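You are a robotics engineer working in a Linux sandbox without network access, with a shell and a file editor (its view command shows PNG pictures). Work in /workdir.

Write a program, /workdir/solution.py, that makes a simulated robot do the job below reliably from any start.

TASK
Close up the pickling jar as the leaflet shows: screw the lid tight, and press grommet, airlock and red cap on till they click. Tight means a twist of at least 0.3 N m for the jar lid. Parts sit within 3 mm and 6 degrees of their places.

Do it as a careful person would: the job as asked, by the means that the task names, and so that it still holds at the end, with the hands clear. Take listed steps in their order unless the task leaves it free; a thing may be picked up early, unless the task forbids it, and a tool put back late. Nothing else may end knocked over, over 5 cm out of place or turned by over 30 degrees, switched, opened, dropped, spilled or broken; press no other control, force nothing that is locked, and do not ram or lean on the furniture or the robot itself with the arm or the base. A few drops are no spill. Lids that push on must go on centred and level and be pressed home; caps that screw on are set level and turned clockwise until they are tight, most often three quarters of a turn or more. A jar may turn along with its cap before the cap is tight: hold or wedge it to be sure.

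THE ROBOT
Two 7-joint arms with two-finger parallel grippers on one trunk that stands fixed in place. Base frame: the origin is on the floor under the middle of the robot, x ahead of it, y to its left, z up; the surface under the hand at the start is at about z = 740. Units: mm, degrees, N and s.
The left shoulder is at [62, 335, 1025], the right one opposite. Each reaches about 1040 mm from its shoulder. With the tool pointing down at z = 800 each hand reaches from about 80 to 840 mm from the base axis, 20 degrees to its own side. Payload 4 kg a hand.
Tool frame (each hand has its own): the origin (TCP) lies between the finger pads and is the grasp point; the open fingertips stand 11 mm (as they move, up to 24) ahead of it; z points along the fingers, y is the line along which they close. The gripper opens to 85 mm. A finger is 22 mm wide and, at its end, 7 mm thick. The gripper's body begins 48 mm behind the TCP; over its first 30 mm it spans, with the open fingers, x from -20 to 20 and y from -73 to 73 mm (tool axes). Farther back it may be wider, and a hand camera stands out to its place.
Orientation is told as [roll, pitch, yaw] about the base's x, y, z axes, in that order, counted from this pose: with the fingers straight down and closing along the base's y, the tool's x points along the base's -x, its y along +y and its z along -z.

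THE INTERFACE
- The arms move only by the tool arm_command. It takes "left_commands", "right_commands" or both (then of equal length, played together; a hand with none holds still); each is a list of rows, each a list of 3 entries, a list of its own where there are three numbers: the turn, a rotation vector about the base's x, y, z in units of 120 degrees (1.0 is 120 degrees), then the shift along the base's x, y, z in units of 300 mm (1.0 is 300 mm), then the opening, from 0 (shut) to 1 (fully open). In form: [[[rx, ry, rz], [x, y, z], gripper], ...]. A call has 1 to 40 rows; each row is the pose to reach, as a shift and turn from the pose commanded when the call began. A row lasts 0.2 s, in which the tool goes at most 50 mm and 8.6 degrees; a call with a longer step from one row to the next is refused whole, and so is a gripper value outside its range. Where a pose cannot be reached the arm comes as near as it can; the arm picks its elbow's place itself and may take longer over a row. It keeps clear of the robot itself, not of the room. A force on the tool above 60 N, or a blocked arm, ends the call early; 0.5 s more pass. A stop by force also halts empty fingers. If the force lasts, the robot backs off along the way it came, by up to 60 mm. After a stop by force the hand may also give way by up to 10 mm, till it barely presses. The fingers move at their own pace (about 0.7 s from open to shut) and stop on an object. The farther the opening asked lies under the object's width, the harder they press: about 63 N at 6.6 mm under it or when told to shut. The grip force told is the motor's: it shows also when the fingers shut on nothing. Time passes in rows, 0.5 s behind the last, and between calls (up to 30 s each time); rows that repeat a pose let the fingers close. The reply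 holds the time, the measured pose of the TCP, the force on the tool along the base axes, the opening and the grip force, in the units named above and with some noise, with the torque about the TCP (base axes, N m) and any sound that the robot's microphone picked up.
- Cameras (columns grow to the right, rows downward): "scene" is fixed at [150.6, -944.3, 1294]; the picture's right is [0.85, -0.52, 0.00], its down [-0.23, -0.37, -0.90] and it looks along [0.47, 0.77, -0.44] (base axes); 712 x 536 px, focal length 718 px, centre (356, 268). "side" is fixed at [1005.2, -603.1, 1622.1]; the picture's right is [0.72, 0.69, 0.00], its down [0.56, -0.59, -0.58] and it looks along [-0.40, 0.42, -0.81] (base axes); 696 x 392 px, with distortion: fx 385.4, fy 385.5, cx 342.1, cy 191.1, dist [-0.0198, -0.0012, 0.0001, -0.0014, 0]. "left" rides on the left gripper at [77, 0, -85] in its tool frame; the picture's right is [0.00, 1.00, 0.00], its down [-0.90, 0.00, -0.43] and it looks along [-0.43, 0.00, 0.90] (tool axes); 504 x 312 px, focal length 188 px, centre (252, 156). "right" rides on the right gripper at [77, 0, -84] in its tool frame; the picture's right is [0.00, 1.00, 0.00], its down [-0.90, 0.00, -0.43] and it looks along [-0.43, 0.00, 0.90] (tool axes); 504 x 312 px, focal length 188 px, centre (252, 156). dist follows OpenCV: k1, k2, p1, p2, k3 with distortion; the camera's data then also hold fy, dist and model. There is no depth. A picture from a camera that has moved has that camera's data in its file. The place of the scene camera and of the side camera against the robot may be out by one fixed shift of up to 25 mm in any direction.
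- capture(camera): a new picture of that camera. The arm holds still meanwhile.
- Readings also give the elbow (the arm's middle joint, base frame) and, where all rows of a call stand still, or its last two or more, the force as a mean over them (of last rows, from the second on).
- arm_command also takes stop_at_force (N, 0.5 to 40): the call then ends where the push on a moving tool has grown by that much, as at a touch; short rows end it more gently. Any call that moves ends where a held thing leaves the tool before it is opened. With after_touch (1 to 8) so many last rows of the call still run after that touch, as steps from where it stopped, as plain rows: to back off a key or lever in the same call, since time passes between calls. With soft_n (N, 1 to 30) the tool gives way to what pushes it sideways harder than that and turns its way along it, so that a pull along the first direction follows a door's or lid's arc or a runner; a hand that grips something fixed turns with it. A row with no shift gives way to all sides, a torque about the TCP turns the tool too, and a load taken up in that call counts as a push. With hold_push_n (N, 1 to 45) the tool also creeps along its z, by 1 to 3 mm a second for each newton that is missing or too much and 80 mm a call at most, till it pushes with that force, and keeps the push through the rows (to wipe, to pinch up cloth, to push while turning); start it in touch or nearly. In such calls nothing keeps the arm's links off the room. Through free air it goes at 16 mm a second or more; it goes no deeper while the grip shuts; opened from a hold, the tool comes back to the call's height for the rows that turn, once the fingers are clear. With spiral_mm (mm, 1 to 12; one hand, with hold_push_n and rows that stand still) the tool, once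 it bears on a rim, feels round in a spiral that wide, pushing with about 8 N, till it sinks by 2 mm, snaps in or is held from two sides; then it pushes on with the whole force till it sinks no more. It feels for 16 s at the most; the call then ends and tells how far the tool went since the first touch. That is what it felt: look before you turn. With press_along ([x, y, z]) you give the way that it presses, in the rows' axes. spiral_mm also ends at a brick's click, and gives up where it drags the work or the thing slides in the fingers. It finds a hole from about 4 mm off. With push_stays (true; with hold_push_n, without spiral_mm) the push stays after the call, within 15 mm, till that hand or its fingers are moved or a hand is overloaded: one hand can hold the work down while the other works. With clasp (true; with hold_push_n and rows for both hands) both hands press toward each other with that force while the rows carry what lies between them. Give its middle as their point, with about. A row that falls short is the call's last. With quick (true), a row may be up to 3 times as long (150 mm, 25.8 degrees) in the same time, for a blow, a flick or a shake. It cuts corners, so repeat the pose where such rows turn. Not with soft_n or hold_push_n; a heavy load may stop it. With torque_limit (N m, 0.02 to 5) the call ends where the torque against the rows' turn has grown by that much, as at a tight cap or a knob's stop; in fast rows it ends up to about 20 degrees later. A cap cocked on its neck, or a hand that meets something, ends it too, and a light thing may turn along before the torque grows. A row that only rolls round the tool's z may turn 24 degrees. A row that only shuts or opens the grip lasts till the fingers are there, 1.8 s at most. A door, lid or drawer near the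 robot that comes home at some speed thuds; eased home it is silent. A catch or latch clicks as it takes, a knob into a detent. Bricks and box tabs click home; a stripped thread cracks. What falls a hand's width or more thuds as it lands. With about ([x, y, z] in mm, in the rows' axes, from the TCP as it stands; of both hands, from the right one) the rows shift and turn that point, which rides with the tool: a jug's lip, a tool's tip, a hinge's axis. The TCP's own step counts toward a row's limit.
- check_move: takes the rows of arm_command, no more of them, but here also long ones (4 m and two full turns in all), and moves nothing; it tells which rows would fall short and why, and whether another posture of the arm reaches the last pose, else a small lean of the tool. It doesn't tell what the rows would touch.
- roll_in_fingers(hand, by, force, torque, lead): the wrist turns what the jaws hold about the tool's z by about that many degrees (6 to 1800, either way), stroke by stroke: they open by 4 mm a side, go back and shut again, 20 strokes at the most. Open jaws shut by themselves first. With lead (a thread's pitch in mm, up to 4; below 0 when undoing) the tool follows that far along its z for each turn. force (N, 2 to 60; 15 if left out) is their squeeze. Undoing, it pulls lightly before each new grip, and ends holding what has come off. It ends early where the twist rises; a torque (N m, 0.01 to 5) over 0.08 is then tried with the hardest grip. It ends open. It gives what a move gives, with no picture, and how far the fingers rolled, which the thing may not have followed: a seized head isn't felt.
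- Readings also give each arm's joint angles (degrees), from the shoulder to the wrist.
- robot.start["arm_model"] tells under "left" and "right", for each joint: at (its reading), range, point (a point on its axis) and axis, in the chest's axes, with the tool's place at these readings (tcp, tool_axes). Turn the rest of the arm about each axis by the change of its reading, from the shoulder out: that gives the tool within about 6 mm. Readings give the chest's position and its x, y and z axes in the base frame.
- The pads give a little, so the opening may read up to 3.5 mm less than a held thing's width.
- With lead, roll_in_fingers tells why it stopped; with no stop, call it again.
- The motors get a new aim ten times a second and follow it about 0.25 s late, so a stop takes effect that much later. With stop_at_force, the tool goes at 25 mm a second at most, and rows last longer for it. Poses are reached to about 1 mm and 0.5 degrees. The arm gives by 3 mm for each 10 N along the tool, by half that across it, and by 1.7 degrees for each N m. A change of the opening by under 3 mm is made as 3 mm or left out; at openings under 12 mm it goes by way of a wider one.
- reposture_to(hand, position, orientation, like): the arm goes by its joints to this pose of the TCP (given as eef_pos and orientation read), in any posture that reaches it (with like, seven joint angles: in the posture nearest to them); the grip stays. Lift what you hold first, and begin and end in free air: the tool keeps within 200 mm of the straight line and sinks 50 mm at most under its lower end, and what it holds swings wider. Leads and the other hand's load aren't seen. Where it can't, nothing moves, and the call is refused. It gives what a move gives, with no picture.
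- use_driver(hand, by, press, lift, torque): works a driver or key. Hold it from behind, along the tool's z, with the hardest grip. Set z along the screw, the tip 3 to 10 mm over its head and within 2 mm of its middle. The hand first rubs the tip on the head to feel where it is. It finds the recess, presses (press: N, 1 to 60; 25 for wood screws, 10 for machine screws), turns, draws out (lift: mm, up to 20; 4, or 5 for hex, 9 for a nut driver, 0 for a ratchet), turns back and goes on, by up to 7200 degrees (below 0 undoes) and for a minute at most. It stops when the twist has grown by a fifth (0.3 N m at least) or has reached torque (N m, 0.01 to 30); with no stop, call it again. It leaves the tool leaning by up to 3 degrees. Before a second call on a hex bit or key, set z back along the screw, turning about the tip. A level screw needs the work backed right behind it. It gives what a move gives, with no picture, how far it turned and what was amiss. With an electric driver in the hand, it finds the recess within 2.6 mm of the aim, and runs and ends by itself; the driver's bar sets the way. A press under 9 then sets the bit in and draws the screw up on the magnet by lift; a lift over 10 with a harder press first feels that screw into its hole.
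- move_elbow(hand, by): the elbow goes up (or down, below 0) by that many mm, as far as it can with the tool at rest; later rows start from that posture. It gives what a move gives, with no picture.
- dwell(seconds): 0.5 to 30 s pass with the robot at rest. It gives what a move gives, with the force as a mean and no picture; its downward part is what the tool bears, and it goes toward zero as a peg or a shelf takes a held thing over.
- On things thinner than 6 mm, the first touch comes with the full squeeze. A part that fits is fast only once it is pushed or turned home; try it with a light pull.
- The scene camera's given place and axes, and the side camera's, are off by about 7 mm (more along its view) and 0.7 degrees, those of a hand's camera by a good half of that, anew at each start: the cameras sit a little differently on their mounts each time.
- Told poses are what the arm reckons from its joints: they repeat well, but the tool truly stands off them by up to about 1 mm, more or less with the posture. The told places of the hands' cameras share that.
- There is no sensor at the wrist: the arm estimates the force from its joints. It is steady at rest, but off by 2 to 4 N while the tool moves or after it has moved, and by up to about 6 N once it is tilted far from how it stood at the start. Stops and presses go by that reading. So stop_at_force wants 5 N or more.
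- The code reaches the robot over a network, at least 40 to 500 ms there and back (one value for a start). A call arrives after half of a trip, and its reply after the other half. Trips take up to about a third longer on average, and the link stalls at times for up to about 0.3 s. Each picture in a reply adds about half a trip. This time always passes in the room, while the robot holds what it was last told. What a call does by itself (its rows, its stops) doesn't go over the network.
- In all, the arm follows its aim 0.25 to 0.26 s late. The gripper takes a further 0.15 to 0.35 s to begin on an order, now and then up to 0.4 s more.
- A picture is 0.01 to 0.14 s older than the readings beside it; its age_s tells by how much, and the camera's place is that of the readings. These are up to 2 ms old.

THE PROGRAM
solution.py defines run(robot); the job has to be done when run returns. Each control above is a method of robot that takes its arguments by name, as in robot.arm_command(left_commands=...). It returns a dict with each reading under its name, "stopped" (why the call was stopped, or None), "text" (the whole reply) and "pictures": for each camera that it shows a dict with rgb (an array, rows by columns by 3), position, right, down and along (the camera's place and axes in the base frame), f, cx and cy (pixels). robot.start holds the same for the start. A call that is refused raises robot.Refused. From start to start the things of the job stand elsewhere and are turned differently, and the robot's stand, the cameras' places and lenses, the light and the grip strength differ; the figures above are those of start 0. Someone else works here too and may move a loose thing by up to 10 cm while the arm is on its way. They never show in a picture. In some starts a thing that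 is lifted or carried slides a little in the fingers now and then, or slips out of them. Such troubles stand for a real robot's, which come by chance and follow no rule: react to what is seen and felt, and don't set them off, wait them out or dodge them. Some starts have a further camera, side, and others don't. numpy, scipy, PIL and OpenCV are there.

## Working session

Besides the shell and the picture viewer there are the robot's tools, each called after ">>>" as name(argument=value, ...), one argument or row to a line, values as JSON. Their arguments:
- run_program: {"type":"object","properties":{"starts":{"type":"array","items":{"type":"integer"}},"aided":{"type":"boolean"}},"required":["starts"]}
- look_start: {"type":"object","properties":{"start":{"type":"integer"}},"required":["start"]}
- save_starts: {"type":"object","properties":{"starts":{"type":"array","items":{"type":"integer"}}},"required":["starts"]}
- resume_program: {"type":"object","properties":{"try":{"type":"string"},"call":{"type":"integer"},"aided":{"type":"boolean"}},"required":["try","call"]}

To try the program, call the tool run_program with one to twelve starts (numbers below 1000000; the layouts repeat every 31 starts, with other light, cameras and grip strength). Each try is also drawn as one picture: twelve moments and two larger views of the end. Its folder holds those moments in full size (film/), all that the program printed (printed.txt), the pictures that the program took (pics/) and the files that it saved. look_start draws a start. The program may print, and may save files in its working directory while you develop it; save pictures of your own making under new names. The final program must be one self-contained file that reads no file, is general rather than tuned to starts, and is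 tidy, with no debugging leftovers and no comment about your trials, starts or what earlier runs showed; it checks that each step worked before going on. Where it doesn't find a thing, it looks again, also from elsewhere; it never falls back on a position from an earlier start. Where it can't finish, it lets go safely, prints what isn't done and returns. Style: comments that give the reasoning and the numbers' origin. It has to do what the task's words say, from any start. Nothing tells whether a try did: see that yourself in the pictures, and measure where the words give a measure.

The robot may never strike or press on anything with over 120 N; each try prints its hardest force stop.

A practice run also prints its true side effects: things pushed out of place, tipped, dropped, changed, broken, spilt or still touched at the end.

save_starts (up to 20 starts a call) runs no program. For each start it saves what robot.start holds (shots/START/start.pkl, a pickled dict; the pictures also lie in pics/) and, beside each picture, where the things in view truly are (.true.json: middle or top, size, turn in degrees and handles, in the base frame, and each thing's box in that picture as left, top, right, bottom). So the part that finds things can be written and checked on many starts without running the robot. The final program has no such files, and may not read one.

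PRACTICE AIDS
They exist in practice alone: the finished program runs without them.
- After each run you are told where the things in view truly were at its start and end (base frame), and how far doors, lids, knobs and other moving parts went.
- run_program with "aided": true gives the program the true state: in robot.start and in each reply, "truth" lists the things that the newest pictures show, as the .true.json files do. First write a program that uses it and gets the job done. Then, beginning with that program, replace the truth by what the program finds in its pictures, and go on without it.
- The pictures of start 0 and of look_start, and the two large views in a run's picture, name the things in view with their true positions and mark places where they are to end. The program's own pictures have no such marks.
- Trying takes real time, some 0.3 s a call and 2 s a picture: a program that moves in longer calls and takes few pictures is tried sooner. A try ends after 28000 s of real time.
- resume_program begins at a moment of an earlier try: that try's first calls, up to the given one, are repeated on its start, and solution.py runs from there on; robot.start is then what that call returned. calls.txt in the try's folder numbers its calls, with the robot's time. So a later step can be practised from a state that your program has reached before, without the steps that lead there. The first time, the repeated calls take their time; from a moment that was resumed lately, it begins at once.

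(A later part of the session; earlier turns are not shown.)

```bash
cd /workdir && cat src/job.py
```

```text
# ------------------------------------------------------------------ the parts

# width: the diameter taken; ask: the opening asked for; zone: where that diameter lies along the axis;
# level: how far along the axis the pads reach; slant: the most that the fingers may differ from the axis
# for the part to go onward; aside: how far off the axis the grip lies. The gasket is taken by its wall, to stay round.
Grip = namedtuple('Grip', 'width ask zone level slant aside', defaults=[0])
# seat: height of the part's middle over the jar's rim; base: what it is lined up with; slack: how far above its
# seat it may be let go; top: the grip for setting it in; under: a grip from its other end, along the reversed axis.
Part = namedtuple('Part', 'label seat base slack top under')
PARTS = {
    'weight': Part('glass weight', -12, 'neck', 4, Grip(15.5, 0, (-3, 11), -0.5, 40), Grip(49, 0, (3, 11), -1, 30)),
    'gasket': Part('gasket', -1, 'neck', 7, Grip(11, 0, (-5, 5), -2.5, 30, 23.5), Grip(9, 0, (-3, 5), -2, 30, 22)),
    'lid': Part('lid', 13, 'gasket', 4, Grip(38, 0, (2, 17), 4, 40), Grip(67, 0, (-1, 17), 3, 30)),
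    'grommet': Part('grommet', 21.5, 'lid', 6, Grip(23, 19, (1, 8.5), 0, 80), Grip(16, 12.5, (-1, 8.5), 0.5, 30)),
    'airlock': Part('airlock', 45.5, 'grommet', 5, Grip(33.5, 0, (-15, 39), -3, 110), Grip(8.4, 0, (16, 39), 22, 30)),
    'cup': Part('float cup', 58.5, 'lid', 32, Grip(21, 18, (-16, 16), 6, 100), Grip(21, 18, (-16, 16), 5, 100)),
    'cap': Part('red cap', 82.5, 'lid', 4, Grip(41, 0, (-5, 5), -3.5, 40), Grip(41, 0, (-5, 5), -3.5, 30)),
}
PUSH_FITS = ('grommet', 'airlock', 'cap')
ATTEMPTS = 10
JAR_HEIGHT = 115.0
LID_PITCH, LID_TRAVEL = 4.0, 8.0            # the lid comes down 8 mm in two turns
TABLE_EDGE = 500.0
WORK_AREA = ((480, 826), (-700, 380))       # x from the table's edge to the leaflets, y as far as the hands reach

Grasp = namedtuple('Grasp', 'cost hand grip slant side opening pose')


def grasp_pose(body, grip, slant, side, opening, floor):
    """The tool's pose for a grip, drawn back as far as the floor demands."""
    axis = body.axis if grip is PARTS[body.name].top else -body.axis
    side = unit(side - (side @ axis) * axis)
    sin, cos = np.sin(np.radians(slant)), np.cos(np.radians(slant))
    x, z = sin * axis + cos * side, sin * side - cos * axis
    axes = np.c_[x, np.cross(z, x), z]
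    closed = min(grip.width, grip.ask or grip.width)
    tip = tip_ahead(closed)
    # The pad's leading corner lies half a pad (11 mm) short of the axis from above, and 8 mm past it from the side.
    corner = body.centre + grip.level * axis + (19 * slant / 90 - 11) * side + grip.aside * axes[:, 1]
    pose = Pose(corner + 11 * x - tip * z, axes)
    if z[2] < -0.5:
        sunk = max(np.max(floor + room - placed(points, [pose])[0, :, 2])
                   for points, room in (hand_points(round(closed)), hand_points(round(opening))))
        pose = backed(pose, max(sunk, 0) / -z[2])
    return pose


def between_pads(body, grip, pose):
    """How many mm of the grip's zone, along the part's axis, the pads cover when they close at a pose."""
    axis = body.axis if grip is PARTS[body.name].top else -body.axis
    core = (body.centre + np.outer(np.arange(*grip.zone, 0.5), axis) - pose.place) @ pose.axes
    return 0.5 * np.sum((np.abs(core[:, 0]) < 10.5) & (core[:, 2] < tip_ahead(grip.ask or grip.width) - 1))


class Job:
    """What is known of the jar and its parts, and the steps that put them together."""

    def __init__(self, robot):
        self.arms = Arms(robot)
        self.mounts = {hand: np.zeros(6) for hand in SHOULDERS}
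        self.table, self.rim = 740.0, None
        self.loose = {}     # parts lying about, as last seen
        self.stack = {}     # the neck and what is on it
        self.held = {}      # hand: the part in that hand's tool frame
        self.taken = {}     # hand: the grasp it holds that part with
        self.vacated = []   # parts as they lay before they were picked from the table
        self.mistaken = []  # what looked like a part from afar, but not from near
        self.unsure = {'cup', 'cap'}    # hollow parts whose open end is checked again in the hand
        self.alarms = Counter()         # how often each part has looked askew on the jar
        self.clicks = 1     # the count of clicks at which the next push fit is home, and all under it too
        self.stations = cycle(((620, 10), (560, 25), (660, 15)))    # x and lean of each next survey

    # -------------------------------------------------------------- looking

    def look(self, hand):
        """Take a picture with a hand's camera."""
        picture = self.arms.call('capture', camera=hand)['pictures'][hand]
        hands = [(*self.arms.pose(h), self.arms.width(h)) for h in (hand, OTHER[hand])]
        view = View(picture, hands, self.mounts[hand], self.table)
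        view.hiding = [*self.stack.values(), *self.loose.values(), *(self.in_hand(h) for h in self.held)]
        return view

    def in_hand(self, hand):
        """Where the held part is now. The grommet is squashed between the pads."""
        part, (place, axes) = self.held[hand], self.arms.pose(hand)
        squashed = max(1 - self.arms.width(hand) / self.taken[hand].grip.width, 0) * (part.name == 'grommet')
        return Body(part.name, place + axes @ part.centre, axes @ part.axis,
                    np.eye(3) - squashed * np.outer(axes[:, 1], axes[:, 1]))

    def hold(self, hand, body):
        """Note a part's pose in a hand. Flat pads keep a round part midway between them and parallel to them."""
        place, axes = self.arms.pose(hand)
        free = [1, bool(self.taken[hand].grip.aside), 1]
        self.held[hand] = Body(body.name, (body.centre - place) @ axes * free, body.axis @ axes * free)

    def get_ready(self):
        """Bring each arm into the posture with joint 7 mid-range, and find how its camera sits."""
        for hand, side in (('left', 1), ('right', -1)):
            self.arms.untwist(hand, [480, 300 * side, 1000])
        for hand, y in (('left', 90), ('right', -350)):
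            views = []
            for shift in (0, -70, 70):
                # At this lean the fingers show against the table top.
                self.travel(hand, Pose(np.array([640, y + shift, 985]), leaning(55, 0)))
                views.append(self.look(hand))
                self.mounts[hand], share = calibrate(views)
                if share > 0.8:
                    break

    def survey(self, x, lean):
        """Four pictures from about 320 mm above the table, which cover all that the hands can reach."""
        views = []
        self.park('left')
        for hand, stops in (('right', (-240, -460)), ('left', (-20, 200))):
            self.park(hand)
            for y in stops:
                self.travel(hand, Pose(np.array([x, y, 985]), leaning(lean, 0)))
                views.append(self.look(hand))
            self.park(hand)
        return views

    def search(self, names):
        """Survey the table till the jar and the first of these parts are found, each time from other places."""
        for _ in range(3):
            views = self.survey(*next(self.stations))
            if self.rim is None:
                self.find_jar(views)
            if self.rim is None:
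                continue
            for name in names:
                body = self.loose.get(name) or self.find_part(name, views, WORK_AREA)
                if body:
                    self.loose[name] = body
            if names[0] in self.loose:
                return
            self.mistaken = []
        raise Missing('it is nowhere to be seen' if self.stack else 'the jar is nowhere to be seen')

    def find_part(self, name, views, area):
        """Look for a part where nothing else is, and where no closer look has shown that it is not.

        Away from the jar, nothing can prop a part up higher than the airlock stands on a board: 87 mm.
        """
        def clearance(points):
            ruled_out = [body.distance(points) for body in self.mistaken if body.name == name]
            from_jar = np.linalg.norm((points - self.rim)[..., :2], axis=-1)
            headroom = np.maximum(self.table + 87 - points[..., 2], 90 - from_jar)
            return np.min([self.clearance(points, name), headroom, *ruled_out], axis=0)

        return find(name, views, self.table, area, clearance)

    def find_jar(self, views):
        """Find the jar roughly by its green contents, then exactly by its neck, which gives the table's level too."""
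        for spot, _ in spots('pickles', views, self.table, WORK_AREA, PATCHES['pickles'])[:1]:
            level = self.table + JAR_HEIGHT - half_height('neck')
            neck = max((Body('neck', [spot[0] + x, spot[1] + y, level]).fit(views, WIDE, loose=(8, 0.3))
                        for x, y in product((-10, 0, 10), range(-36, 37, 12))), key=lambda body: body.support)
            if neck.support > 0.15:
                self.stack['neck'] = Body('neck', neck.centre)
                self.rim = neck.centre + half_height('neck') * UP
                self.table = self.rim[2] - JAR_HEIGHT

    def vantage(self, hand, body, views):
        """A pose from which the hand's camera sees a part about 35 degrees off the vertical, and from a new side.

        Costs are for, in turn: lacking room for the hand, things in the line of sight, a side that was seen before,
        a long way and a poor view, a straight wrist. A cup's end has to be seen to tell if it is the open one.
        """
        forward = heading(body.centre - SHOULDERS[hand])
        points, room = hand_points(FULL_OPENING)
        choices = []
        for bearing, lean, height in product(range(90, 271, 45), (10, 25, 40, 55), (180, 240)):
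            way = toward(forward + bearing)
            eye, axes = body.centre + 130 * way + height * UP, leaning(lean, forward)
            pose = Pose(eye - axes @ CAMERA_PLACE, axes)
            right, down, along = CAMERA_AXES @ ((body.centre - eye) @ axes)
            in_view = abs(right) < along and -0.65 * along < down < 0.08 * along + 0.25 * abs(right)
            if in_view and allowed(hand, pose):
                cost = 10 * max(np.max(room + 15 - self.clearance(placed(points, [pose]), body.name)), 0)
                cost += 3 * max(15 - self.clearance(np.linspace(body.centre, eye, 21)[3:], body.name).min(), 0)
                cost += sum(40 * max(way @ unit((view.place - body.centre) * [1, 1, 0]), 0) for view in views)
                cost += norm(pose.place - self.arms.pose(hand).place) / 20 + height / 6 + lean / 5
                cost += max(25 - wrist_bend(hand, pose), 0)
                cost -= 60 * abs(way @ body.axis) * (body.name == 'cup' and abs(open_end(body, views)) < 0.05)
                choices.append((cost, pose))
        if not choices:
            raise Trouble('it lies out of reach')
        return min(choices, key=lambda choice: choice[0])[1]

    def locate(self, name, hand):
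        """Look at a loose part from two sides. Pictures from before somebody moved it are dropped."""
        self.park(OTHER[hand])
        if self.arms.twisted(hand):
            self.park(hand)
        self.arms.asked[hand] = FULL_OPENING
        views = []
        for _ in range(6):
            body = self.loose[name]
            self.travel(hand, self.vantage(hand, body, views))
            view = self.look(hand)
            views.append(view)
            if not self.still_there(body, view):
                views, body = [view], self.find_part(name, [view], around(body.centre, 140))
            elif len(views) > 1:
                body = self.find_part(name, views, around(body.centre, 40))
            if not body:
                self.mistaken.append(self.loose.pop(name))
                raise Trouble('it is not where it was seen')
            self.loose[name] = body
            if len(views) > 2 or len(views) == 2 and (name != 'cup' or abs(open_end(body, views)) > 0.05):
                return views
        raise Trouble('it does not show twice in the same place')

    @staticmethod
    def still_there(body, view):
        """Whether a new picture shows the part within 5 mm, across the line of sight, of where it was."""
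        again = Body(body.name, body.centre, body.axis).fit([view], (5, 4, 3, 2.5), loose=(2, 4))
        aside = norm(np.cross(again.centre - body.centre, unit(body.centre - view.place)))
        return again.support > 0.5 * body.support and aside < 5

    # -------------------------------------------------------------- moving about

    def clearance(self, points, *but):
        """How far each point is from the bench's furniture, the jar and the loose parts, but for those named."""
        if self.rim is None:
            return points[..., 2] - self.table - JAR_HEIGHT
        foot = self.rim - JAR_HEIGHT * UP
        gaps = [outside(np.abs(points - foot - box.mean(1)) - (box[:, 1] - box[:, 0]) / 2) for box in FURNITURE]
        gaps += [body.distance(points) for body in (*self.loose.values(), *self.stack.values()) if body.name not in but]
        return np.min(gaps, axis=0)

    def route(self, hand, start, goal, load=None):
        """Rows that rise, cross and come down, drawn back toward the shoulder if that keeps them clearer."""
        points, _ = hand_points(round(max(self.arms.asked[hand], self.arms.width(hand))))
        if load:
            points = np.vstack([points, load.skin()])
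        best = None
        for pull, rise in sorted(product((0, 70, 140), range(0, 281, 40)), key=lambda pair: 1.5 * pair[0] + pair[1]):
            level = min(start.place[2], goal.place[2]) + rise
            corners, poses = [], []
            for end in (start, goal):
                outward = toward(heading(end.place - SHOULDERS[hand]))
                corners.append(within_reach(hand, moved(end, max(level - end.place[2], 0) * UP - pull * outward)))
            for first, second in zip([start, *corners], [*corners, goal]):
                # The motors run 0.25 s late, so a corner is only turned cleanly if its row is repeated.
                poses += [within_reach(hand, pose) for pose in line(hand, first, second)] + [second]
            poses = poses[:-1]
            world = placed(points, [start, *poses])
            # The board's peg, 34 high, has the table's colour and is not looked for: it is flown over everywhere.
            gaps = np.minimum(self.clearance(world), world[..., 2] - self.table - 25).min(1)
            # 20 mm of room are wanted, but near either end hardly more than there is at that end.
            gone = np.array([[norm(pose.place - end.place) for end in (start, goal)] for pose in [start, *poses]])
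            wanted = np.minimum(20, (gaps[[0, -1]] - 2 + 0.25 * gone).min(1))
            lacking = max(np.max(wanted - gaps), 0)
            if best is None or lacking < best[0] - 1:
                best = lacking, poses
            if lacking == 0:
                break
        return best[1]

    def travel(self, hand, goal):
< truncated lines 264-657 >
..., twist = np.zeros(3), np.zeros(3)
        for _ in range(25):
            push = arms.read(hand, 'contact_force') - rest
            if self.clicked() or push[2] > 47:      # push fits take 45 N at most; at 60 the robot stops
                break
            step, undo = np.r_[0.2 * push[:2], -3], 0.5 * turn_between(arms.pose(hand).axes, axes)
            if arms.nudge(hand, step, undo):
                return
            shift, twist = shift + step, twist + undo
        arms.nudge(hand, -shift, -twist)

    def press_on(self, name, ahead):
        """Press the top part home with the fingertips: shut, or spread on the open airlock's rim.

        A part that is still gripped cannot follow the jerk of the click, and may pop out again.
        Fingertips that lean bear on their rear edge; they are set so far ahead as brings that near the axis.
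        """
        hand = nearest_hand(self.rim)
        pose = self.come_over(hand, self.stack[name].heights()[1], 20 if name == 'airlock' else 0)
        pose = moved(pose, ahead * unit(pose.axes[:, 2] * [1, 1, 0]) * (angle(pose.axes[:, 2], -UP) > 1))
        self.arms.straight(hand, moved(pose, 12 * UP))
        self.arms.feel(hand, moved(pose, -3 * UP), 3)
        self.press(hand)
        self.arms.straight(hand, within_reach(hand, moved(pose, 30 * UP)))
        self.arms.grip(hand, 50)

    def turn_lid(self, sense, strokes):
        """Turn the lid clockwise (sense 1) or back (-1), following its thread; returns the strokes it took.

        A stroke is 265 degrees, which joint 7 can do with 40 to spare at either end. Clockwise it ends when tight.
        That stop comes late, so the lid is run down by its narrow boss, where the fingers slide and spare the thread.
        A weak grip may slide before the stop, so from the fourth stroke, past the thread's end, the twist is tried.
        """
        arms, hand, grip = self.arms, nearest_hand(self.rim), PARTS['lid'].top
        spread = grip.width + 14
        pose = self.come_over(hand, self.stack['lid'].heights()[1] + 3, spread, 135 * sense)
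        lid, _ = self.inspect('lid', hand, -LID_TRAVEL, PARTS['lid'].slack)
        if lid.support < 0.2:
            raise Trouble('it does not show on the jar')
        self.stack['lid'] = Body('lid', [*self.rim[:2], lid.centre[2]])
        pose = Pose(lid.centre + (grip.level + 1) * UP - tip_ahead(grip.width) * pose.axes[:, 2], pose.axes)
        try:
            for stroke in range(1, strokes + 1):
                self.grip_lid(hand, pose)
                # Only a pure roll may exceed 8.6 degrees, and the first row also undoes any tilt from gripping.
                rows = [Pose(pose.place - LID_PITCH * degrees / 360 * UP, turn(-degrees * UP) @ pose.axes)
                        for degrees in sense * np.arange(5, 266, 10)]
                if sense < 0:
                    arms.follow(hand, rows)
                elif (arms.follow(hand, rows, torque_limit=0.35) or stroke > 3) and self.tighten(hand):
                    return stroke
                arms.grip(hand, spread)
                here = arms.pose(hand)
                gone = (sense * (heading(pose.axes[:, 0]) - heading(here.axes[:, 0])) + 45) % 360 - 45
                arms.go(hand, [Pose(here.place, here.axes @ turn(-degrees * UP))
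                               for degrees in sense * np.linspace(0, gone, 15)[1:]])
                pose = moved(pose, (here.place[2] - pose.place[2]) * UP)
            if sense > 0:
                raise Trouble('it does not get tight')
            return strokes
        finally:
            arms.grip(hand, FULL_OPENING)
            arms.straight(hand, moved(arms.pose(hand), 35 * UP))

    def grip_lid(self, hand, pose):
        """Feel down round the lid on the jar and shut the fingers; returns the twist that is read without load."""
        if self.arms.feel(hand, pose, 5) > 3:
            raise Trouble('the fingers do not get round the lid')
        idle = self.arms.read(hand, 'torque')[2]
        self.arms.grip(hand, 0)
        return (idle + self.arms.read(hand, 'torque')[2]) / 2

    def tighten(self, hand):
        """Turn on by degrees till the twist at rest reads 0.6 N m twice: the task's 0.3, and the reading's error.

        For this the lid is taken by its skirt, 20 mm farther down, where even a weak grip has the leverage.
        25 degrees take up the jar's play in its holder and the arm's give; a lid that turns so far is not tight yet.
        """
        arms = self.arms
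        arms.grip(hand, FULL_OPENING)
        boss = arms.pose(hand)
        idle, twists = self.grip_lid(hand, moved(boss, -20 * UP)), [0.0, 0.0]
        while min(twists[-2:]) < 0.6 and len(twists) < 38:
            arms.nudge(hand, twist=-0.7 * (twists[-1] < 0.6) * UP)
            twists.append(arms.read(hand, 'torque')[2] - idle)
        arms.nudge(hand, twist=1.7 * max(twists[-1], 0) * UP)       # the arm is wound up by 1.7 degrees per N m
        arms.grip(hand, FULL_OPENING)
        arms.straight(hand, boss)
        return min(twists[-2:]) >= 0.6

    # -------------------------------------------------------------- checking

    def clicked(self):
        return self.arms.clicks >= self.clicks

    def inspect(self, name, hand, low, high, leeway=1.0):
        """The part as both cameras see it, and whether it is level on the jar's axis, so far over its seat."""
        seat = Body(name, self.rim + PARTS[name].seat * UP)
        views = [self.look(hand), self.look(OTHER[hand])]
        if name not in ('gasket', 'lid'):       # these hide what the pictures could be lined up by
            self.line_up('lid' if 'lid' in self.stack else 'neck', views[:1], views[1])
        in_glass = name in ('weight', 'cup')
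        for view in views:
            # What the part sits on may be placed a little too high, and must not hide it for that.
            view.hiding = [Body(below.name, below.centre - 3 * UP) for below in self.stack.values() if not in_glass]
        guesses = [Body(name, seat.centre + rise * UP) for rise in np.arange(low, high + 20, 5)]
        body = max((guess.fit(views, WIDE, loose=(4, 6)) for guess in guesses),
                   key=lambda body: body.support - 0.005 * norm(body.centre - seat.centre))
        off, (_, top, radius) = body.centre - seat.centre, seat.solids[0]
        if in_glass and body.support < (0.45 if name == 'weight' else 0.35):
            # Through glass its edges hardly show, and the neck's pass for the weight's. But its colour shows.
            uv, _ = views[0].project(seat.centre + top * UP + 0.5 * radius * circle(UP, 16))
            return seat, views[0].sample(views[0].likeness(name), uv).mean() > 0.5
        # The task allows 6 degrees. A glint can tip a small part's fit by more, and pressing sets such a part straight.
        level = angle(body.axis, UP) < leeway * (6 if radius > 20 else 10)
        near = norm(off[:2]) < 5 * leeway and low - 6 * leeway < off[2] < high + 3 * leeway
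        return body, body.support > 0.1 and level and near

    def check_set(self, name, hand):
        """Add a part that was let go to the stack. If it shows on the jar but sits wrongly, it is loose again.

        The more often it looks askew after it was set in anew, the likelier it is that the pictures are at fault.
        """
        self.stack.pop(name, None)
        slack = PARTS[name].slack * (name in (*PUSH_FITS, 'lid'))
        body, seated = self.inspect(name, hand, 0, slack, 1 + 0.15 * self.alarms[name])
        if seated or name in PUSH_FITS and self.clicked():
            self.stack[name] = Body(name, [*self.rim[:2], body.centre[2]])
        elif body.support > 0.3:
            self.loose[name] = body
            self.alarms[name] += 1
            raise Trouble('it sits askew')
        else:
            raise Trouble('it does not show on the jar')

    def on_jar(self, body):
        return body.centre[2] > self.rim[2] - 20 and norm((body.centre - self.rim)[:2]) < 30

    def retrieve(self, name):
        """Find a part that was lost: on the jar, if it has been carried at all, or else on the table."""
        if any(body.name == name for body in self.vacated):
            hand = nearest_hand(self.rim)
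            self.come_over(hand, self.hover(name)[2] + half_height(name), 50)
            with suppress(Trouble):
                self.check_set(name, hand)
        if name not in self.stack and name not in self.loose:
            self.search([name])

    # -------------------------------------------------------------- the steps

    def put_on(self, name):
        """Fetch a part, turn it over if need be, set it on the jar and see that it sits there."""
        hand = self.lift_off(self.loose.pop(name)) if self.on_jar(self.loose[name]) else self.pick_up(name)
        if self.taken[hand].slant > self.taken[hand].grip.slant:
            raise Trouble('it has to be laid down where it can be taken better')
        if self.taken[hand].grip is PARTS[name].under:
            hand = self.hand_over(hand)
        self.set_in(name, hand)
        self.let_go(hand)
        if name == 'cup':
            self.come_over(hand, self.stack['airlock'].heights()[1] + 10, 50)
        self.check_set(name, hand)

    def screw_down(self):
        """A lid that binds before it is down and level is cross-threaded, and is taken back off its thread.

        The thread has two turns, so a lid that ran freely into its third stroke is given 2 mm more of doubt.
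        """
        hand, strokes = nearest_hand(self.rim), self.turn_lid(1, 8)
        lid, seated = self.inspect('lid', hand, -LID_TRAVEL, -LID_TRAVEL + 2 * (strokes >= 3))
        if not seated:
            self.turn_lid(-1, min(strokes, 3))
            self.check_set('lid', hand)
            raise Trouble('it bound before it was down')
        self.stack['lid'] = Body('lid', [*self.rim[:2], lid.centre[2]])
        self.rim[2] = lid.centre[2] + LID_TRAVEL - PARTS['lid'].seat

    def cup_offset(self, hand):
        """How far aside the cup hangs in the airlock's mouth. One picture tells that, since both levels are known.

        The rim hides the cup's side toward the camera, and the rest of its outline reads 0.8 mm too far that way.
        """
        self.come_over(hand, self.stack['airlock'].heights()[1] + 10, 50)
        view, offsets = self.look(hand), {}
        view.hiding = []
        for name in ('airlock', 'cup'):
            seat = self.rim + PARTS[name].seat * UP
            body = Body(name, seat).fit([view], WIDE, loose=(3, 0.3))
            if body.support < 0.15:     # too faint to steer a finger by
                return np.zeros(3)
            off, sight = body.centre - seat, body.centre + half_height(name) * UP - view.place
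            offsets[name] = off - off[2] / sight[2] * sight
        self.correct_jar(offsets['airlock'])
        return offsets['cup'] - offsets['airlock'] - 0.8 * toward(heading(view.place - self.rim))

    def centre_cup(self):
        """The cup hangs on the airlock's pipe as it fell; a fingertip on its top slides it onto the axis.

        It may stay 1.5 mm off, half of what the task allows; the rest is for the picture's error and the cap's click.
        One finger fits into the airlock, with 4 mm of play either way along the closing line. It slides on the cup
        as much as the cup does on the pipe, so the stroke is twice the offset.
        """
        arms, hand = self.arms, nearest_hand(self.rim)
        off = self.cup_offset(hand)
        for _ in range(5):
            if norm(off) < 1.5:
                return
            top = self.rim[2] + PARTS['cup'].seat + half_height('cup')
            pose = self.come_over(hand, top, 50, (heading(off) - heading(self.rim - SHOULDERS[hand])) % 180 - 90)
            half = min(norm(off), 3) * unit(off)
            pose = moved(pose, (50 + 7.5) / 2 * pose.axes[:, 1] + half)
            arms.straight(hand, moved(pose, 15 * UP))
            if arms.feel(hand, moved(pose, -4 * UP), 2.5) < 4:
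                arms.nudge(hand, -2 * half)
            arms.nudge(hand, 20 * UP)
            off = self.cup_offset(hand)
        if norm(off) > 3:
            print(f'The float cup stays {norm(off):.1f} mm off its place.')

    def click_home(self, name):
        """Press a part till it clicks, first on its axis and then beside it. If it does not, it is set in anew."""
        for ahead in (8, 0):        # a finger's edge lies 11 mm from its middle, and is rounded
            if not self.clicked():
                self.press_on(name, ahead)
        if not self.clicked():
            self.check_set(name, nearest_hand(self.rim))
            self.loose[name] = self.stack.pop(name)
            raise Trouble('it does not click')
        self.stack[name] = Body(name, self.rim + PARTS[name].seat * UP)
        self.clicks = self.arms.clicks + 1

    def assemble(self, name):
        """Do one step of the leaflet, going on from wherever a mishap leaves the part. One missed twice is gone."""
        missed = 0
        for _ in range(ATTEMPTS):
            try:
                self.empty_hands()
                if name not in self.stack and name not in self.loose:
                    self.retrieve(name)
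                if name not in self.stack:
                    self.put_on(name)
                if name == 'lid':
                    self.screw_down()
                elif name == 'cup':
                    self.centre_cup()
                elif name in PUSH_FITS:
                    self.click_home(name)
                return True
            except Trouble as trouble:
                print(f'{PARTS[name].label}: {trouble}')
                missed += isinstance(trouble, Missing)
                if missed == 2:
                    break
        return False

    def stand_clear(self):
        """Let go of everything, if need be by feeling straight down for the table, and take the hands away."""
        with suppress(Trouble):
            self.empty_hands()
        for hand in SHOULDERS:
            with suppress(Trouble):
                if hand in self.held:
                    here = self.arms.pose(hand)
                    self.arms.feel(hand, moved(here, (self.table - here.place[2]) * UP), 5)
                    self.let_go(hand)
                self.park(hand)


def nearest_hand(place):
    return min(SHOULDERS, key=lambda hand: norm(SHOULDERS[hand] - place))


def around(centre, radius):
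    return [(c - radius, c + radius) for c in centre[:2]]


def run(robot):
    """Do the leaflet's steps in order, stopping at one that cannot be done, since the later ones would bury it."""
    job, steps = Job(robot), list(PARTS)
    try:
        job.get_ready()
        job.search(steps)
        while steps and job.assemble(steps[0]):
            steps.pop(0)
    except Trouble as trouble:
        print(trouble)
    job.stand_clear()
    print('Not done: ' + ', '.join(PARTS[name].label for name in steps) if steps else 'The jar is closed up.')
```

```bash
cd /workdir && sed -n 262,470p src/job.py
```

```text
    def travel(self, hand, goal):
        self.arms.go(hand, self.route(hand, self.arms.pose(hand), goal, self.held.get(hand)))

    def park(self, hand):
        """Take a hand home, and there undo any twist of its arm."""
        goal = home(hand)
        if norm(self.arms.pose(hand).place - goal.place) > 20:
            self.travel(hand, goal)
        if self.arms.twisted(hand):
            try:
                self.arms.untwist(hand, goal.place)
            except Trouble:
                # A way by the joints may hardly sink under its lower end, so there are more ways from higher up.
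                self.travel(hand, moved(goal, 120 * UP))
                self.arms.untwist(hand, goal.place)

    def bearing(self, hand):
        """The azimuth along which a hand comes to the jar: from its shoulder, but well to its own side."""
        side = np.sign(SHOULDERS[hand][1])
        return -side * max(-side * heading(self.rim - SHOULDERS[hand]), 28)

    def top(self):
        return max(body.heights()[1] for body in self.stack.values())

    def hover(self, name):
        """Where a part's middle is when it hangs 10 mm over what it goes on."""
        return np.array([*self.rim[:2], self.top() + 10 + half_height(name)])

    def upright(self, hand, part, centre):
        """The pose that holds a part, given in the tool frame, upright at a place."""
        closing = np.cross(toward(self.bearing(hand)), UP)
        own = unit(np.array([0, 1, 0]) - part.axis[1] * part.axis)
        axes = np.c_[UP, closing, np.cross(UP, closing)] @ np.array([part.axis, own, np.cross(part.axis, own)])
        return Pose(centre - axes @ part.centre, axes)

    def watch(self, hand, level):
        """Put a hand's camera 185 mm from the jar's axis, at right angles to the working hand.

        At a lean of 85 degrees it sees from 30 mm above its own level to 140 mm below; any lower than
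        80 mm over the rim, and the hand would hang among the loose parts.
        """
        azimuth = -60 * np.sign(SHOULDERS[hand][1])
        axes = leaning(85, azimuth)
        eye = np.array([*self.rim[:2], max(level, self.rim[2] + 80)]) - 185 * toward(azimuth)
        self.arms.asked[hand] = FULL_OPENING
        if norm(self.arms.pose(hand).place + axes @ CAMERA_PLACE - eye) > 22:
            self.travel(hand, Pose(eye - axes @ CAMERA_PLACE, axes))

    # -------------------------------------------------------------- picking up

    def grasps(self, body, grips, hands=tuple(SHOULDERS), suits=lambda pose: True):
        """All ways to take a part, cheapest first. Costs count about a point for each mm of lacking room.

        On the table, a grip that is up to 30 degrees too slanted is the last resort: it gets the part out of a corner.
        A loose part can be moved out of the hand's way, the jar and the furniture cannot.
        """
        part, floor, found = PARTS[body.name], self.floor_under(body), []
        on_table = not self.held and not self.on_jar(body)
        for grip in grips:
            axis = body.axis if grip is part.top else -body.axis
            steepest = np.cross(axis, np.cross(axis, UP)) if abs(axis[2]) < 0.99 else across(axis)[0]
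            slants = range(10, grip.slant + 30 * on_table + 1, 10)
            for slant, roll, spare in product(slants, range(0, 360, 15), (14, 7)):
                side, opening = turn(roll * axis) @ unit(steepest), min(grip.width + spare, FULL_OPENING)
                lean = angle(np.sin(np.radians(slant)) * side - np.cos(np.radians(slant)) * axis, -UP)
                if lean > (50.5 if floor < self.table + 12 else 60) and not self.held:
                    continue
                pose = grasp_pose(body, grip, slant, side, opening, floor)
                contact, onward = between_pads(body, grip, pose), grip is part.top and slant <= grip.slant
                costs = {hand: self.strain(hand, body, pose, onward) for hand in hands}
                if contact < 2.5 or not suits(pose) or min(costs.values()) == np.inf:
                    continue
                points, room = hand_points(round(opening))
                way_in = placed(points, [backed(pose, back) for back in (0, 20, 50)])
                lacking = max(np.max(room + 3 - self.clearance(way_in, body.name)), 0)
                if lacking and on_table and self.clearance(way_in, *self.loose).min() < 0:
                    continue
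                cost = lacking + 4 * max(lacking - 3, 0) + 20 / contact + (14 - spare) / 2
                cost += (lean / 25) ** 2 * (not self.held) + (slant / 60) ** 2 + 30 * (slant > grip.slant)
                found += [Grasp(cost + costs[hand], hand, grip, slant, side, opening, pose) for hand in hands]
        return sorted((grasp for grasp in found if grasp.cost < np.inf), key=lambda grasp: grasp.cost)

    def floor_under(self, body):
        """The level that the fingers must stay above.

        A tilted part leans on a board's edge from the table. On the jar, fingers pass inside the neck
        for the weight and outside the airlock for the cap, and would land on the stack for any other part.
        """
        floor = max(body.heights()[0] - 2.5 * (body.name == 'weight'), self.table - 1) - 0.5
        if self.on_jar(body) and body.name not in ('weight', 'cap'):
            return max(floor, self.top())
        return floor

    def strain(self, hand, body, pose, onward):
        """What it costs an arm to take a part so and, if it goes onward, to hold it over the jar."""
        poses = [pose, backed(pose, 50)]
        if onward:
            part = Body(body.name, (body.centre - pose.place) @ pose.axes, body.axis @ pose.axes)
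            poses.append(self.upright(hand, part, self.hover(body.name)))
        twist = abs(lean_and_twist(hand, pose)[1])
        if twist > 172 or not all(allowed(hand, each) for each in poses):
            return np.inf
        span = max(stretch(hand, each) for each in poses)
        return max(span - 690, 0) / 10 + (twist / 70) ** 2 + max(twist - 150, 0) / 4

    def choose(self, grasps, alone=False):
        """The cheapest of the grasps that the robot agrees it can reach; alone, with the other arm out of the way."""
        tried = []
        for grasp in grasps:
            hand = grasp.hand
            if any(hand == other.hand and norm(turn_between(grasp.pose.axes, other.pose.axes)) < 14 for other in tried):
                continue
            if alone:
                self.park(OTHER[hand])
            near = backed(grasp.pose, 50)
            if self.arms.can_follow(hand, self.route(hand, self.arms.pose(hand), near) + line(hand, near, grasp.pose)):
                return grasp
            tried.append(grasp)
            if len(tried) == 12:
                break
        raise Trouble('no grip on it can be reached')

    def go_near(self, grasp):
        self.arms.asked[grasp.hand] = grasp.opening
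        self.travel(grasp.hand, backed(grasp.pose, 50))

    def take(self, body, grasp, views):
        """Go near, look once more, and close on the part. False if the fingers met something first."""
        self.go_near(grasp)
        view = self.look(grasp.hand)
        if not self.still_there(body, view):
            raise Trouble('it moved while the hand was on its way')
        body = Body(body.name, body.centre, body.axis).fit([*views, view], (3, 2.5, 2.5), loose=(3, 5)).squared()
        pose = grasp_pose(body, grasp.grip, grasp.slant, grasp.side, grasp.opening, self.floor_under(body))
        return self.close_on(body, grasp._replace(pose=pose))

    def close_on(self, body, grasp):
        """Feel the way in and shut the fingers. False if they met something first."""
        hand, arms = grasp.hand, self.arms
        arms.straight(hand, backed(grasp.pose, 40))
        if arms.feel(hand, grasp.pose, 5) > 1:
            # A finger has come down on something, mostly a board; it will do if the pads are deep enough by then.
            arms.nudge(hand, -2 * grasp.pose.axes[:, 2])
            reached, planned = (between_pads(body, grasp.grip, pose) for pose in (arms.pose(hand), grasp.pose))
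            if reached < min(planned / 2, 5):
                arms.straight(hand, backed(grasp.pose, 50))
                return False
        arms.grip(hand, grasp.grip.ask)
        self.taken[hand] = grasp
        if not self.gripping(hand):
            width = arms.width(hand)
            self.let_go(hand, 0)
            raise Trouble(f'the fingers closed to {width:.0f} mm without it')
        self.loose.pop(body.name, None)
        self.hold(hand, body)
        return True

    def gripping(self, hand):
        """Whether the fingers press on something of the right size; the pads give by up to 3.5 mm."""
        grip, width = self.taken[hand].grip, self.arms.width(hand)
        return self.arms.read(hand, 'grip_force') > 0.5 and (grip.ask or grip.width) - 4 < width < grip.width + 3

    def check_grip(self, hand):
        if not self.gripping(hand):
            raise Trouble(f'the {PARTS[self.held[hand].name].label} slipped out of the fingers')

    def options(self, body, onward):
        """A part that goes onward to the jar is taken by its wrong end only if there is no other way."""
        part = PARTS[body.name]
        return onward and self.grasps(body, [part.top]) or self.grasps(body, [part.top, part.under])

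    def pick_up(self, name, onward=True):
        """Take a part from the table, after moving a neighbour that a finger would land on; returns the hand."""
        rough = self.options(self.loose[name].squared(), onward)
        hand = rough[0].hand if rough else nearest_hand(self.loose[name].centre)
        views = self.locate(name, hand)
        body = self.loose[name].squared()
        grasps = sorted(self.options(body, onward), key=lambda grasp: grasp.cost + 2 * (grasp.hand != hand))
        for _ in range(4):
            grasp = self.choose(grasps, alone=True)
            fingers = placed(hand_points(round(grasp.opening))[0], [grasp.pose])
            for other in self.loose.values():
                if onward and other.name != name and other.distance(fingers).min() < -1:
                    self.put_down(self.pick_up(other.name, onward=False))
                    raise Trouble(f'the {PARTS[other.name].label} had to be moved first')
            if self.take(body, grasp, views):
                self.vacated.append(body)
                return grasp.hand
            # A board's edge or the peg is under a finger: come in another way, best turned by 30 degrees.
            closing = grasp.pose.axes[:, 1]
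            grasps = sorted((other._replace(cost=other.cost + 15 * (abs(other.pose.axes[:, 1] @ closing) > 0.87))
                             for other in grasps if norm(turn_between(other.pose.axes, grasp.pose.axes)) > 8),
                            key=lambda other: other.cost)
        raise Trouble('something is in the way of the fingers')

    def lift_off(self, body):
        """Take a part that sits wrongly on the jar; returns the hand."""
        hand = nearest_hand(self.rim)
        self.come_over(hand, body.heights()[1] + 10, 50)
        grasp = self.choose(self.grasps(body, [PARTS[body.name].top], [hand]))
        if not self.take(body, grasp, [self.look(OTHER[hand])]):
            raise Trouble('the fingers do not get round it')
        if self.clicked():
            self.let_go(hand)
            raise Trouble('it clicked as the fingers closed on it, so it stays')
        before = self.arms.clicks
        self.draw_up(hand)
        self.clicks -= max(before - self.arms.clicks, 0)        # what pops out now had gone home unheard
```

```bash
cd /workdir && sed -n 470,660p src/job.py
```

```text
        self.clicks -= max(before - self.arms.clicks, 0)        # what pops out now had gone home unheard
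        return hand

    def draw_up(self, hand):
        """Lift the held part clear of the jar. One that holds fast is let go, or it would take the jar along."""
        body = self.in_hand(hand)
        rise = max(self.hover(body.name)[2] - body.centre[2], 5)
        if self.arms.feel(hand, moved(self.arms.pose(hand), rise * UP), 2.5) > 3:
            self.let_go(hand)
            raise Trouble('it sticks')

    def put_down(self, hand):
        """Lay the held part in a free place short of the jar; a tall one on its side if the fingers are steeper so."""
        part = self.held[hand]
        tall = part.name in ('grommet', 'airlock', 'cup')
        lean = (np.degrees(np.arctan2(part.axis[0], -part.axis[2])) + 35) % (90 if tall else 180) - 35
        points, _ = hand_points(FULL_OPENING)
        # Where a wide part has lain flat there is surely no board's edge and no peg; elsewhere there may be.
        places = [(body.centre, 15 - body.solids[0][2] / 2 * (abs(body.axis[2]) == 1))
                  for body in self.vacated if body.centre[0] < self.rim[0]]
        places += [(np.array([x, y, self.table]), 20) for x, y in product((570, 630), range(-420, 241, 60))]
        choices = []
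        for spot, doubt in places:
            axes = leaning(lean, heading(spot - SHOULDERS[hand]))
            body = Body(part.name, spot, axes @ part.axis)
            pose = Pose(spot + (self.table - 1 - body.heights()[0]) * UP - axes @ part.centre, axes)
            needed = np.vstack([body.skin(), *placed(points, [pose])])
            room = min(self.clearance(needed).min(), spot[0] - TABLE_EDGE, 30)
            way = norm(pose.place - self.arms.pose(hand).place)
            choices.append((100 * (not allowed(hand, moved(pose, 40 * UP))) + doubt - room + way / 100, pose))
        pose = min(choices, key=lambda choice: choice[0])[1]
        self.park(OTHER[hand])
        self.travel(hand, moved(pose, 40 * UP))
        self.check_grip(hand)
        self.arms.feel(hand, pose, 4)
        self.loose[part.name] = self.in_hand(hand)
        self.let_go(hand)

    def empty_hands(self):
        """Lay down whatever a hand still holds, and open one that has lost its part."""
        for hand in list(self.held):
            if self.gripping(hand):
                self.put_down(hand)
            else:
                self.let_go(hand)

    def hand_over(self, giver):
        """Turn a part over: the other hand takes it from the far end, with its fingers across the giver's."""
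        arms, taker, part = self.arms, OTHER[giver], PARTS[self.held[giver].name]
        # The hands face each other, both tipped up by half the giver's slant, with their wrists 230 mm over the table.
        onward, tipped = -90 * np.sign(SHOULDERS[giver][1]), self.taken[giver].slant / 2
        meeting = np.array([590, 0, self.table + 230 + WRIST_TO_TCP * np.sin(np.radians(tipped))])
        axes = leaning(90 + tipped, onward)
        self.travel(giver, Pose(meeting - axes @ self.held[giver].centre, axes))
        # From straight ahead the part is lost against the black hand; from above it shows against the table.
        arms.asked[taker] = FULL_OPENING
        self.travel(taker, Pose(meeting + 75 * toward(onward) + 35 * UP, leaning(40, onward + 180)))
        self.refit(giver, [self.look(giver), self.look(taker)])
        body, closing = self.in_hand(giver), arms.pose(giver).axes[:, 1]
        grip = part.top if body.axis @ toward(onward) > 0 else part.under
        crosswise = self.grasps(body, [grip], [taker], lambda pose: abs(pose.axes[:, 1] @ closing) < 0.15)
        grasp = self.choose(crosswise)
        self.go_near(grasp)
        if not self.close_on(body, grasp):
            raise Trouble('the hands touched while passing it')
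        self.let_go(giver, 0)
        self.park(giver)
        return taker

    def refit(self, hand, views):
        """Measure the held part anew, since it can slide and turn between the pads, or be the wrong way round.

        A guess has to explain the edges the better, the more it differs from what was known.
        """
        self.check_grip(hand)
        old, (x, y, z) = self.in_hand(hand), self.arms.pose(hand).axes.T
        changes = [(0, 0), (0, 15), (0, -15), (7 * x, 0), (-7 * x, 0), (7 * z, 0), (-7 * z, 0)]
        if old.name != 'grommet':       # its ends differ so much that the grip has told which one it holds
            changes.append((0, 180))
        guesses = [Body(old.name, old.centre + shift, turn(tilt * y) @ old.axis, old.squash) for shift, tilt in changes]

        def merit(body):
            return body.support - 0.008 * norm(body.centre - old.centre) - min(0.003 * angle(body.axis, old.axis), 0.1)

        body = max((guess.fit(views, WIDE, loose=(4, 6)) for guess in guesses), key=merit)
        if body.name in self.unsure and open_end(body, views) < -0.1:
            body.axis = -body.axis
            if body.name == 'cap':      # the hand's shadow can pass for its hollow: the next look on the table decides
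                self.unsure.remove('cap')
        if body.support < 0.05:
            raise Trouble('it does not show where the fingers took it')
        if body.support > 0.15:
            self.hold(hand, body)

    def let_go(self, hand, lift=0.5):
        """Open a little and draw back along the fingers, which are beside the part all the way."""
        width = self.taken[hand].grip.width
        self.arms.grip(hand, width + np.clip(width / 2, 5, 12))
        self.held.pop(hand, None)
        here = self.arms.pose(hand)
        self.arms.straight(hand, within_reach(hand, moved(here, 55 * unit(lift * UP - here.axes[:, 2]))), 14)

    # -------------------------------------------------------------- setting in

    def correct_jar(self, shift):
        self.rim = self.rim + shift
        for body in self.stack.values():
            body.centre = body.centre + shift

    def line_up(self, name, own, side):
        """Measure the jar's axis in the working hand's pictures, and shift the watcher's to agree.

        Each arm is off by about a millimetre, so only what one camera sees of both things counts.
        """
        base, reaches = self.stack[name], (4, 3, 2.5, 2.5)
        near = Body(name, base.centre).fit(own, reaches, loose=(1.0, 0.2))
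        both = Body(name, near.centre).fit([*own, side], reaches, loose=(1.0, 0.2))
        if near.support > 0.25:
            self.correct_jar(np.r_[near.centre[:2], both.centre[2]] - base.centre)
        far = Body(name, base.centre).fit([side], reaches, loose=(0.7, 0.2))
        side.place = side.place + (base.centre - far.centre) * (far.support > 0.2)

    def aim(self, name, hand):
        """Measure the held part and what it goes on with both cameras, and bring it over that.

        From a little short of the jar, a hand that points down sees past the part; one that lies level
        sees under it from over the jar. There the weight is lost against the neck, which is of the same glass.
        """
        own, short = [], 15 * UP - 45 * toward(self.bearing(hand))
        for offset in (short, 0, 0, 0)[:1 if name == 'weight' else None]:
            self.travel(hand, within_reach(hand, self.upright(hand, self.held[hand], self.hover(name) + offset)))
            self.watch(OTHER[hand], self.hover(name)[2] + half_height(name) + 5)
            views = [self.look(hand), self.look(OTHER[hand])]
            own = own[:1] + views[:1]
            self.line_up(PARTS[name].base, own, views[1])
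            self.refit(hand, views)
            body = self.in_hand(hand)
            if body.axis[2] < 0:
                raise Trouble('it is the wrong way up')
            if norm(body.centre - self.hover(name)) < 3 and angle(body.axis, UP) < 4:
                return
        self.travel(hand, self.upright(hand, self.held[hand], self.hover(name)))

    def set_in(self, name, hand):
        """Lower the held part till it bears. If that is too soon, aim anew, and then try a little to each side."""
        arms, part = self.arms, PARTS[name]
        ahead = toward(self.bearing(hand)) * (name == 'cup')        # the cup lands about 1 mm toward the hand
        for aside in ahead + [(0, 0, 0), (0, 0, 0), (1.2, 0, 0), (-1.2, 0, 0), (0, 1.2, 0), (0, -1.2, 0)]:
            self.aim(name, hand)
            above = self.upright(hand, self.held[hand], self.hover(name) - 5 * UP + aside)
            for _ in range(2):
                arms.straight(hand, above)
            arms.feel(hand, self.upright(hand, self.held[hand], self.rim + (part.seat - 1.5) * UP + aside), 2.5)
            self.check_grip(hand)
            if self.clicked() or self.in_hand(hand).centre[2] - self.rim[2] - part.seat < part.slack:
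                return
            self.draw_up(hand)
        raise Trouble('it does not go in')

    def come_over(self, hand, level, opening, twist=0):
        """Bring the fingertips 25 mm over a level on the jar's axis, with the other hand watching.

        Returns the pose at that level, which is as upright as the arm can be.
        """
        watcher = OTHER[hand]
        if norm((self.arms.pose(watcher).place - self.rim)[:2]) < 80:
            self.park(watcher)
        if self.arms.twisted(hand):
            self.park(hand)
        self.arms.asked[hand] = opening
        for lean in range(0, 40, 3):
            axes = leaning(lean, heading(self.rim - SHOULDERS[hand])) @ turn(-twist * UP)
            pose = Pose(np.array([*self.rim[:2], level]) - tip_ahead(opening) * axes[:, 2], axes)
            if stretch(hand, moved(pose, 25 * UP)) < REACH:
                break
        self.travel(hand, moved(pose, 25 * UP))
        self.watch(watcher, level + 10)
        return pose

    def press(self, hand):
        """Push down 3 mm (3 to 4 N) at a time till it clicks, then take the load off.

        The arm twists and drifts sideways under load, which would pry the fit, so each step undoes that.
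        """
        arms = self.arms
        arms.nudge(hand)
        axes, rest = arms.pose(hand).axes, arms.read(hand, 'contact_force')
        shift, twist = np.zeros(3), np.zeros(3)
        for _ in range(25):
            push = arms.read(hand, 'contact_force') - rest
            if self.clicked() or push[2] > 47:      # push fits take 45 N at most; at 60 the robot stops
```

```bash
cd /workdir && cat a2.py; cat js.py; ls runs/031_start449120/ runs/031_start449120/pics | head -100; sed -n 125,165p runs/031_start449120/calls.txt | cut -c1-260; cat runs/031_start449120/printed.txt
```

```text
from js import *
import sys
run=sys.argv[1]; a,b=map(int,sys.argv[2:4]); ims=[]
for f in pics(run):
    n=int(os.path.basename(f)[:3])
    if a<=n<=b:
        j,p,ax=raw(f); im=cv2.imread(f); cv2.putText(im,f"{n} {f.split('_')[-1][0]} tcp {p.round().astype(int).tolist()}",(3,18),0,.6,(0,255,255),2); ims.append(im)
C=int(sys.argv[4])
while len(ims)%C: ims.append(ims[0]*0)
cv2.imwrite('v/a.png',np.vstack([np.hstack(ims[i:i+C]) for i in range(0,len(ims),C)]))
# views from the pics/ of a clean run (tool pose derived from the camera's json)
import json,glob,os
exec(open('src/eye.py').read()+open('src/find.py').read()+open('src/arms.py').read()+open('src/job.py').read())
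np.set_printoptions(suppress=True,precision=2,linewidth=200)
def raw(f):
    j=json.load(open(f[:-4]+'.json')); j['rgb']=cv2.imread(f)[...,::-1]
    A=np.array([j['right'],j['down'],j['along']]); U,_,W=np.linalg.svd(A); A=U@W
    axes=A.T@CAMERA_AXES; U,_,W=np.linalg.svd(axes); axes=U@W
    return j,np.array(j['position'])-axes@CAMERA_PLACE,axes
FAR=(np.array([-2000.,0,0]),np.eye(3),85.)
def pics(run):
    return [f for f in sorted(glob.glob(f'runs/{run}/pics/*.png')) if not os.path.basename(f).startswith('000')]
def jview(f,mount=np.zeros(6),w=85.):
    j,p,a=raw(f); return View(j,[(p,a,w),FAR],mount)
def mounts(run):
    out={}
    for h in OTHER:
        f=[f for f in pics(run) if h in f][0]
        out[h],s=calibrate([jview(f)])
    return out
def crop(v,c,size=250,mm=110):
    uv,z=v.project(np.array(c,float)); s=max(int(mm*v.f/z),8)
    return cv2.resize(cv2.getRectSubPix(v.rgb[...,::-1].copy(),(s,s),tuple(map(float,uv))),(size,size),interpolation=cv2.INTER_CUBIC).clip(0,255).astype('u1')
runs/031_start449120/:
calls.txt
film
film.png
pics
printed.txt
solution.py

runs/031_start449120/pics:
000_left.json
000_left.png
000_right.json
000_right.png
000_scene.json
000_scene.png
000_side.json
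000_side.png
006_left.json
006_left.png
009_right.json
009_right.png
016_right.json
016_right.png
018_right.json
018_right.png
022_left.json
022_left.png
025_left.json
025_left.png
029_right.json
029_right.png
031_right.json
031_right.png
035_right.json
035_right.png
043_right.json
043_right.png
044_left.json
044_left.png
053_right.json
053_right.png
054_left.json
054_left.png
059_left.json
059_left.png
062_left.json
062_left.png
065_left.json
065_left.png
073_left.json
073_left.png
074_right.json
074_right.png
076_left.json
076_left.png
077_right.json
077_right.png
084_left.json
084_left.png
085_right.json
085_right.png
091_right.json
091_right.png
093_right.json
093_right.png
096_right.json
096_right.png
104_right.json
104_right.png
105_left.json
105_left.png
107_right.json
107_right.png
108_left.json
108_left.png
116_right.json
116_right.png
117_left.json
117_left.png
119_right.json
119_right.png
120_left.json
120_left.png
160_right.json
160_right.png
161_left.json
161_left.png
165_right.json
165_right.png
167_right.json
167_right.png
170_right.json
170_right.png
177_right.json
177_right.png
178_left.json
178_left.png
192_left.json
192_left.png
193_right.json
125 269.3 s arm_command
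126 270.6 s arm_command
127 271.8 s arm_command
128 273.1 s arm_command
129 274.5 s arm_command
130 275.8 s arm_command
131 277.0 s arm_command
132 277.2 s capture
133 277.4 s capture
134 283.7 s arm_command
135 287.1 s arm_command
136 287.2 s capture
137 290.6 s arm_command
138 290.7 s capture
139 291.9 s check_move
140 295.4 s arm_command
141 295.5 s capture
142 296.7 s arm_command
143 299.0 s arm_command
144 300.3 s arm_command
145 307.4 s arm_command
146 312.5 s arm_command
147 312.6 s capture
148 312.9 s capture
149 313.5 s check_move
150 320.6 s arm_command
151 321.7 s arm_command
152 323.9 s arm_command
153 325.4 s arm_command
154 326.4 s arm_command
155 328.1 s arm_command
156 334.6 s arm_command
157 339.2 s reposture_to
158 344.7 s arm_command
159 351.0 s arm_command
160 351.1 s capture
161 351.4 s capture
162 352.8 s arm_command
163 354.5 s arm_command
164 359.6 s arm_command
165 368.8 s reposture_to
grommet: the grommet slipped out of the fingers
grommet: it is nowhere to be seen
grommet: it is nowhere to be seen
Not done: grommet, airlock, float cup, red cap
```

```bash
cd /workdir && python a2.py 031_start449120 165 195 3 && python - <<'E'
import cv2
im=cv2.imread('/workdir/v/a.png'); print(im.shape)
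E
```

```text
(936, 1512, 3)
```

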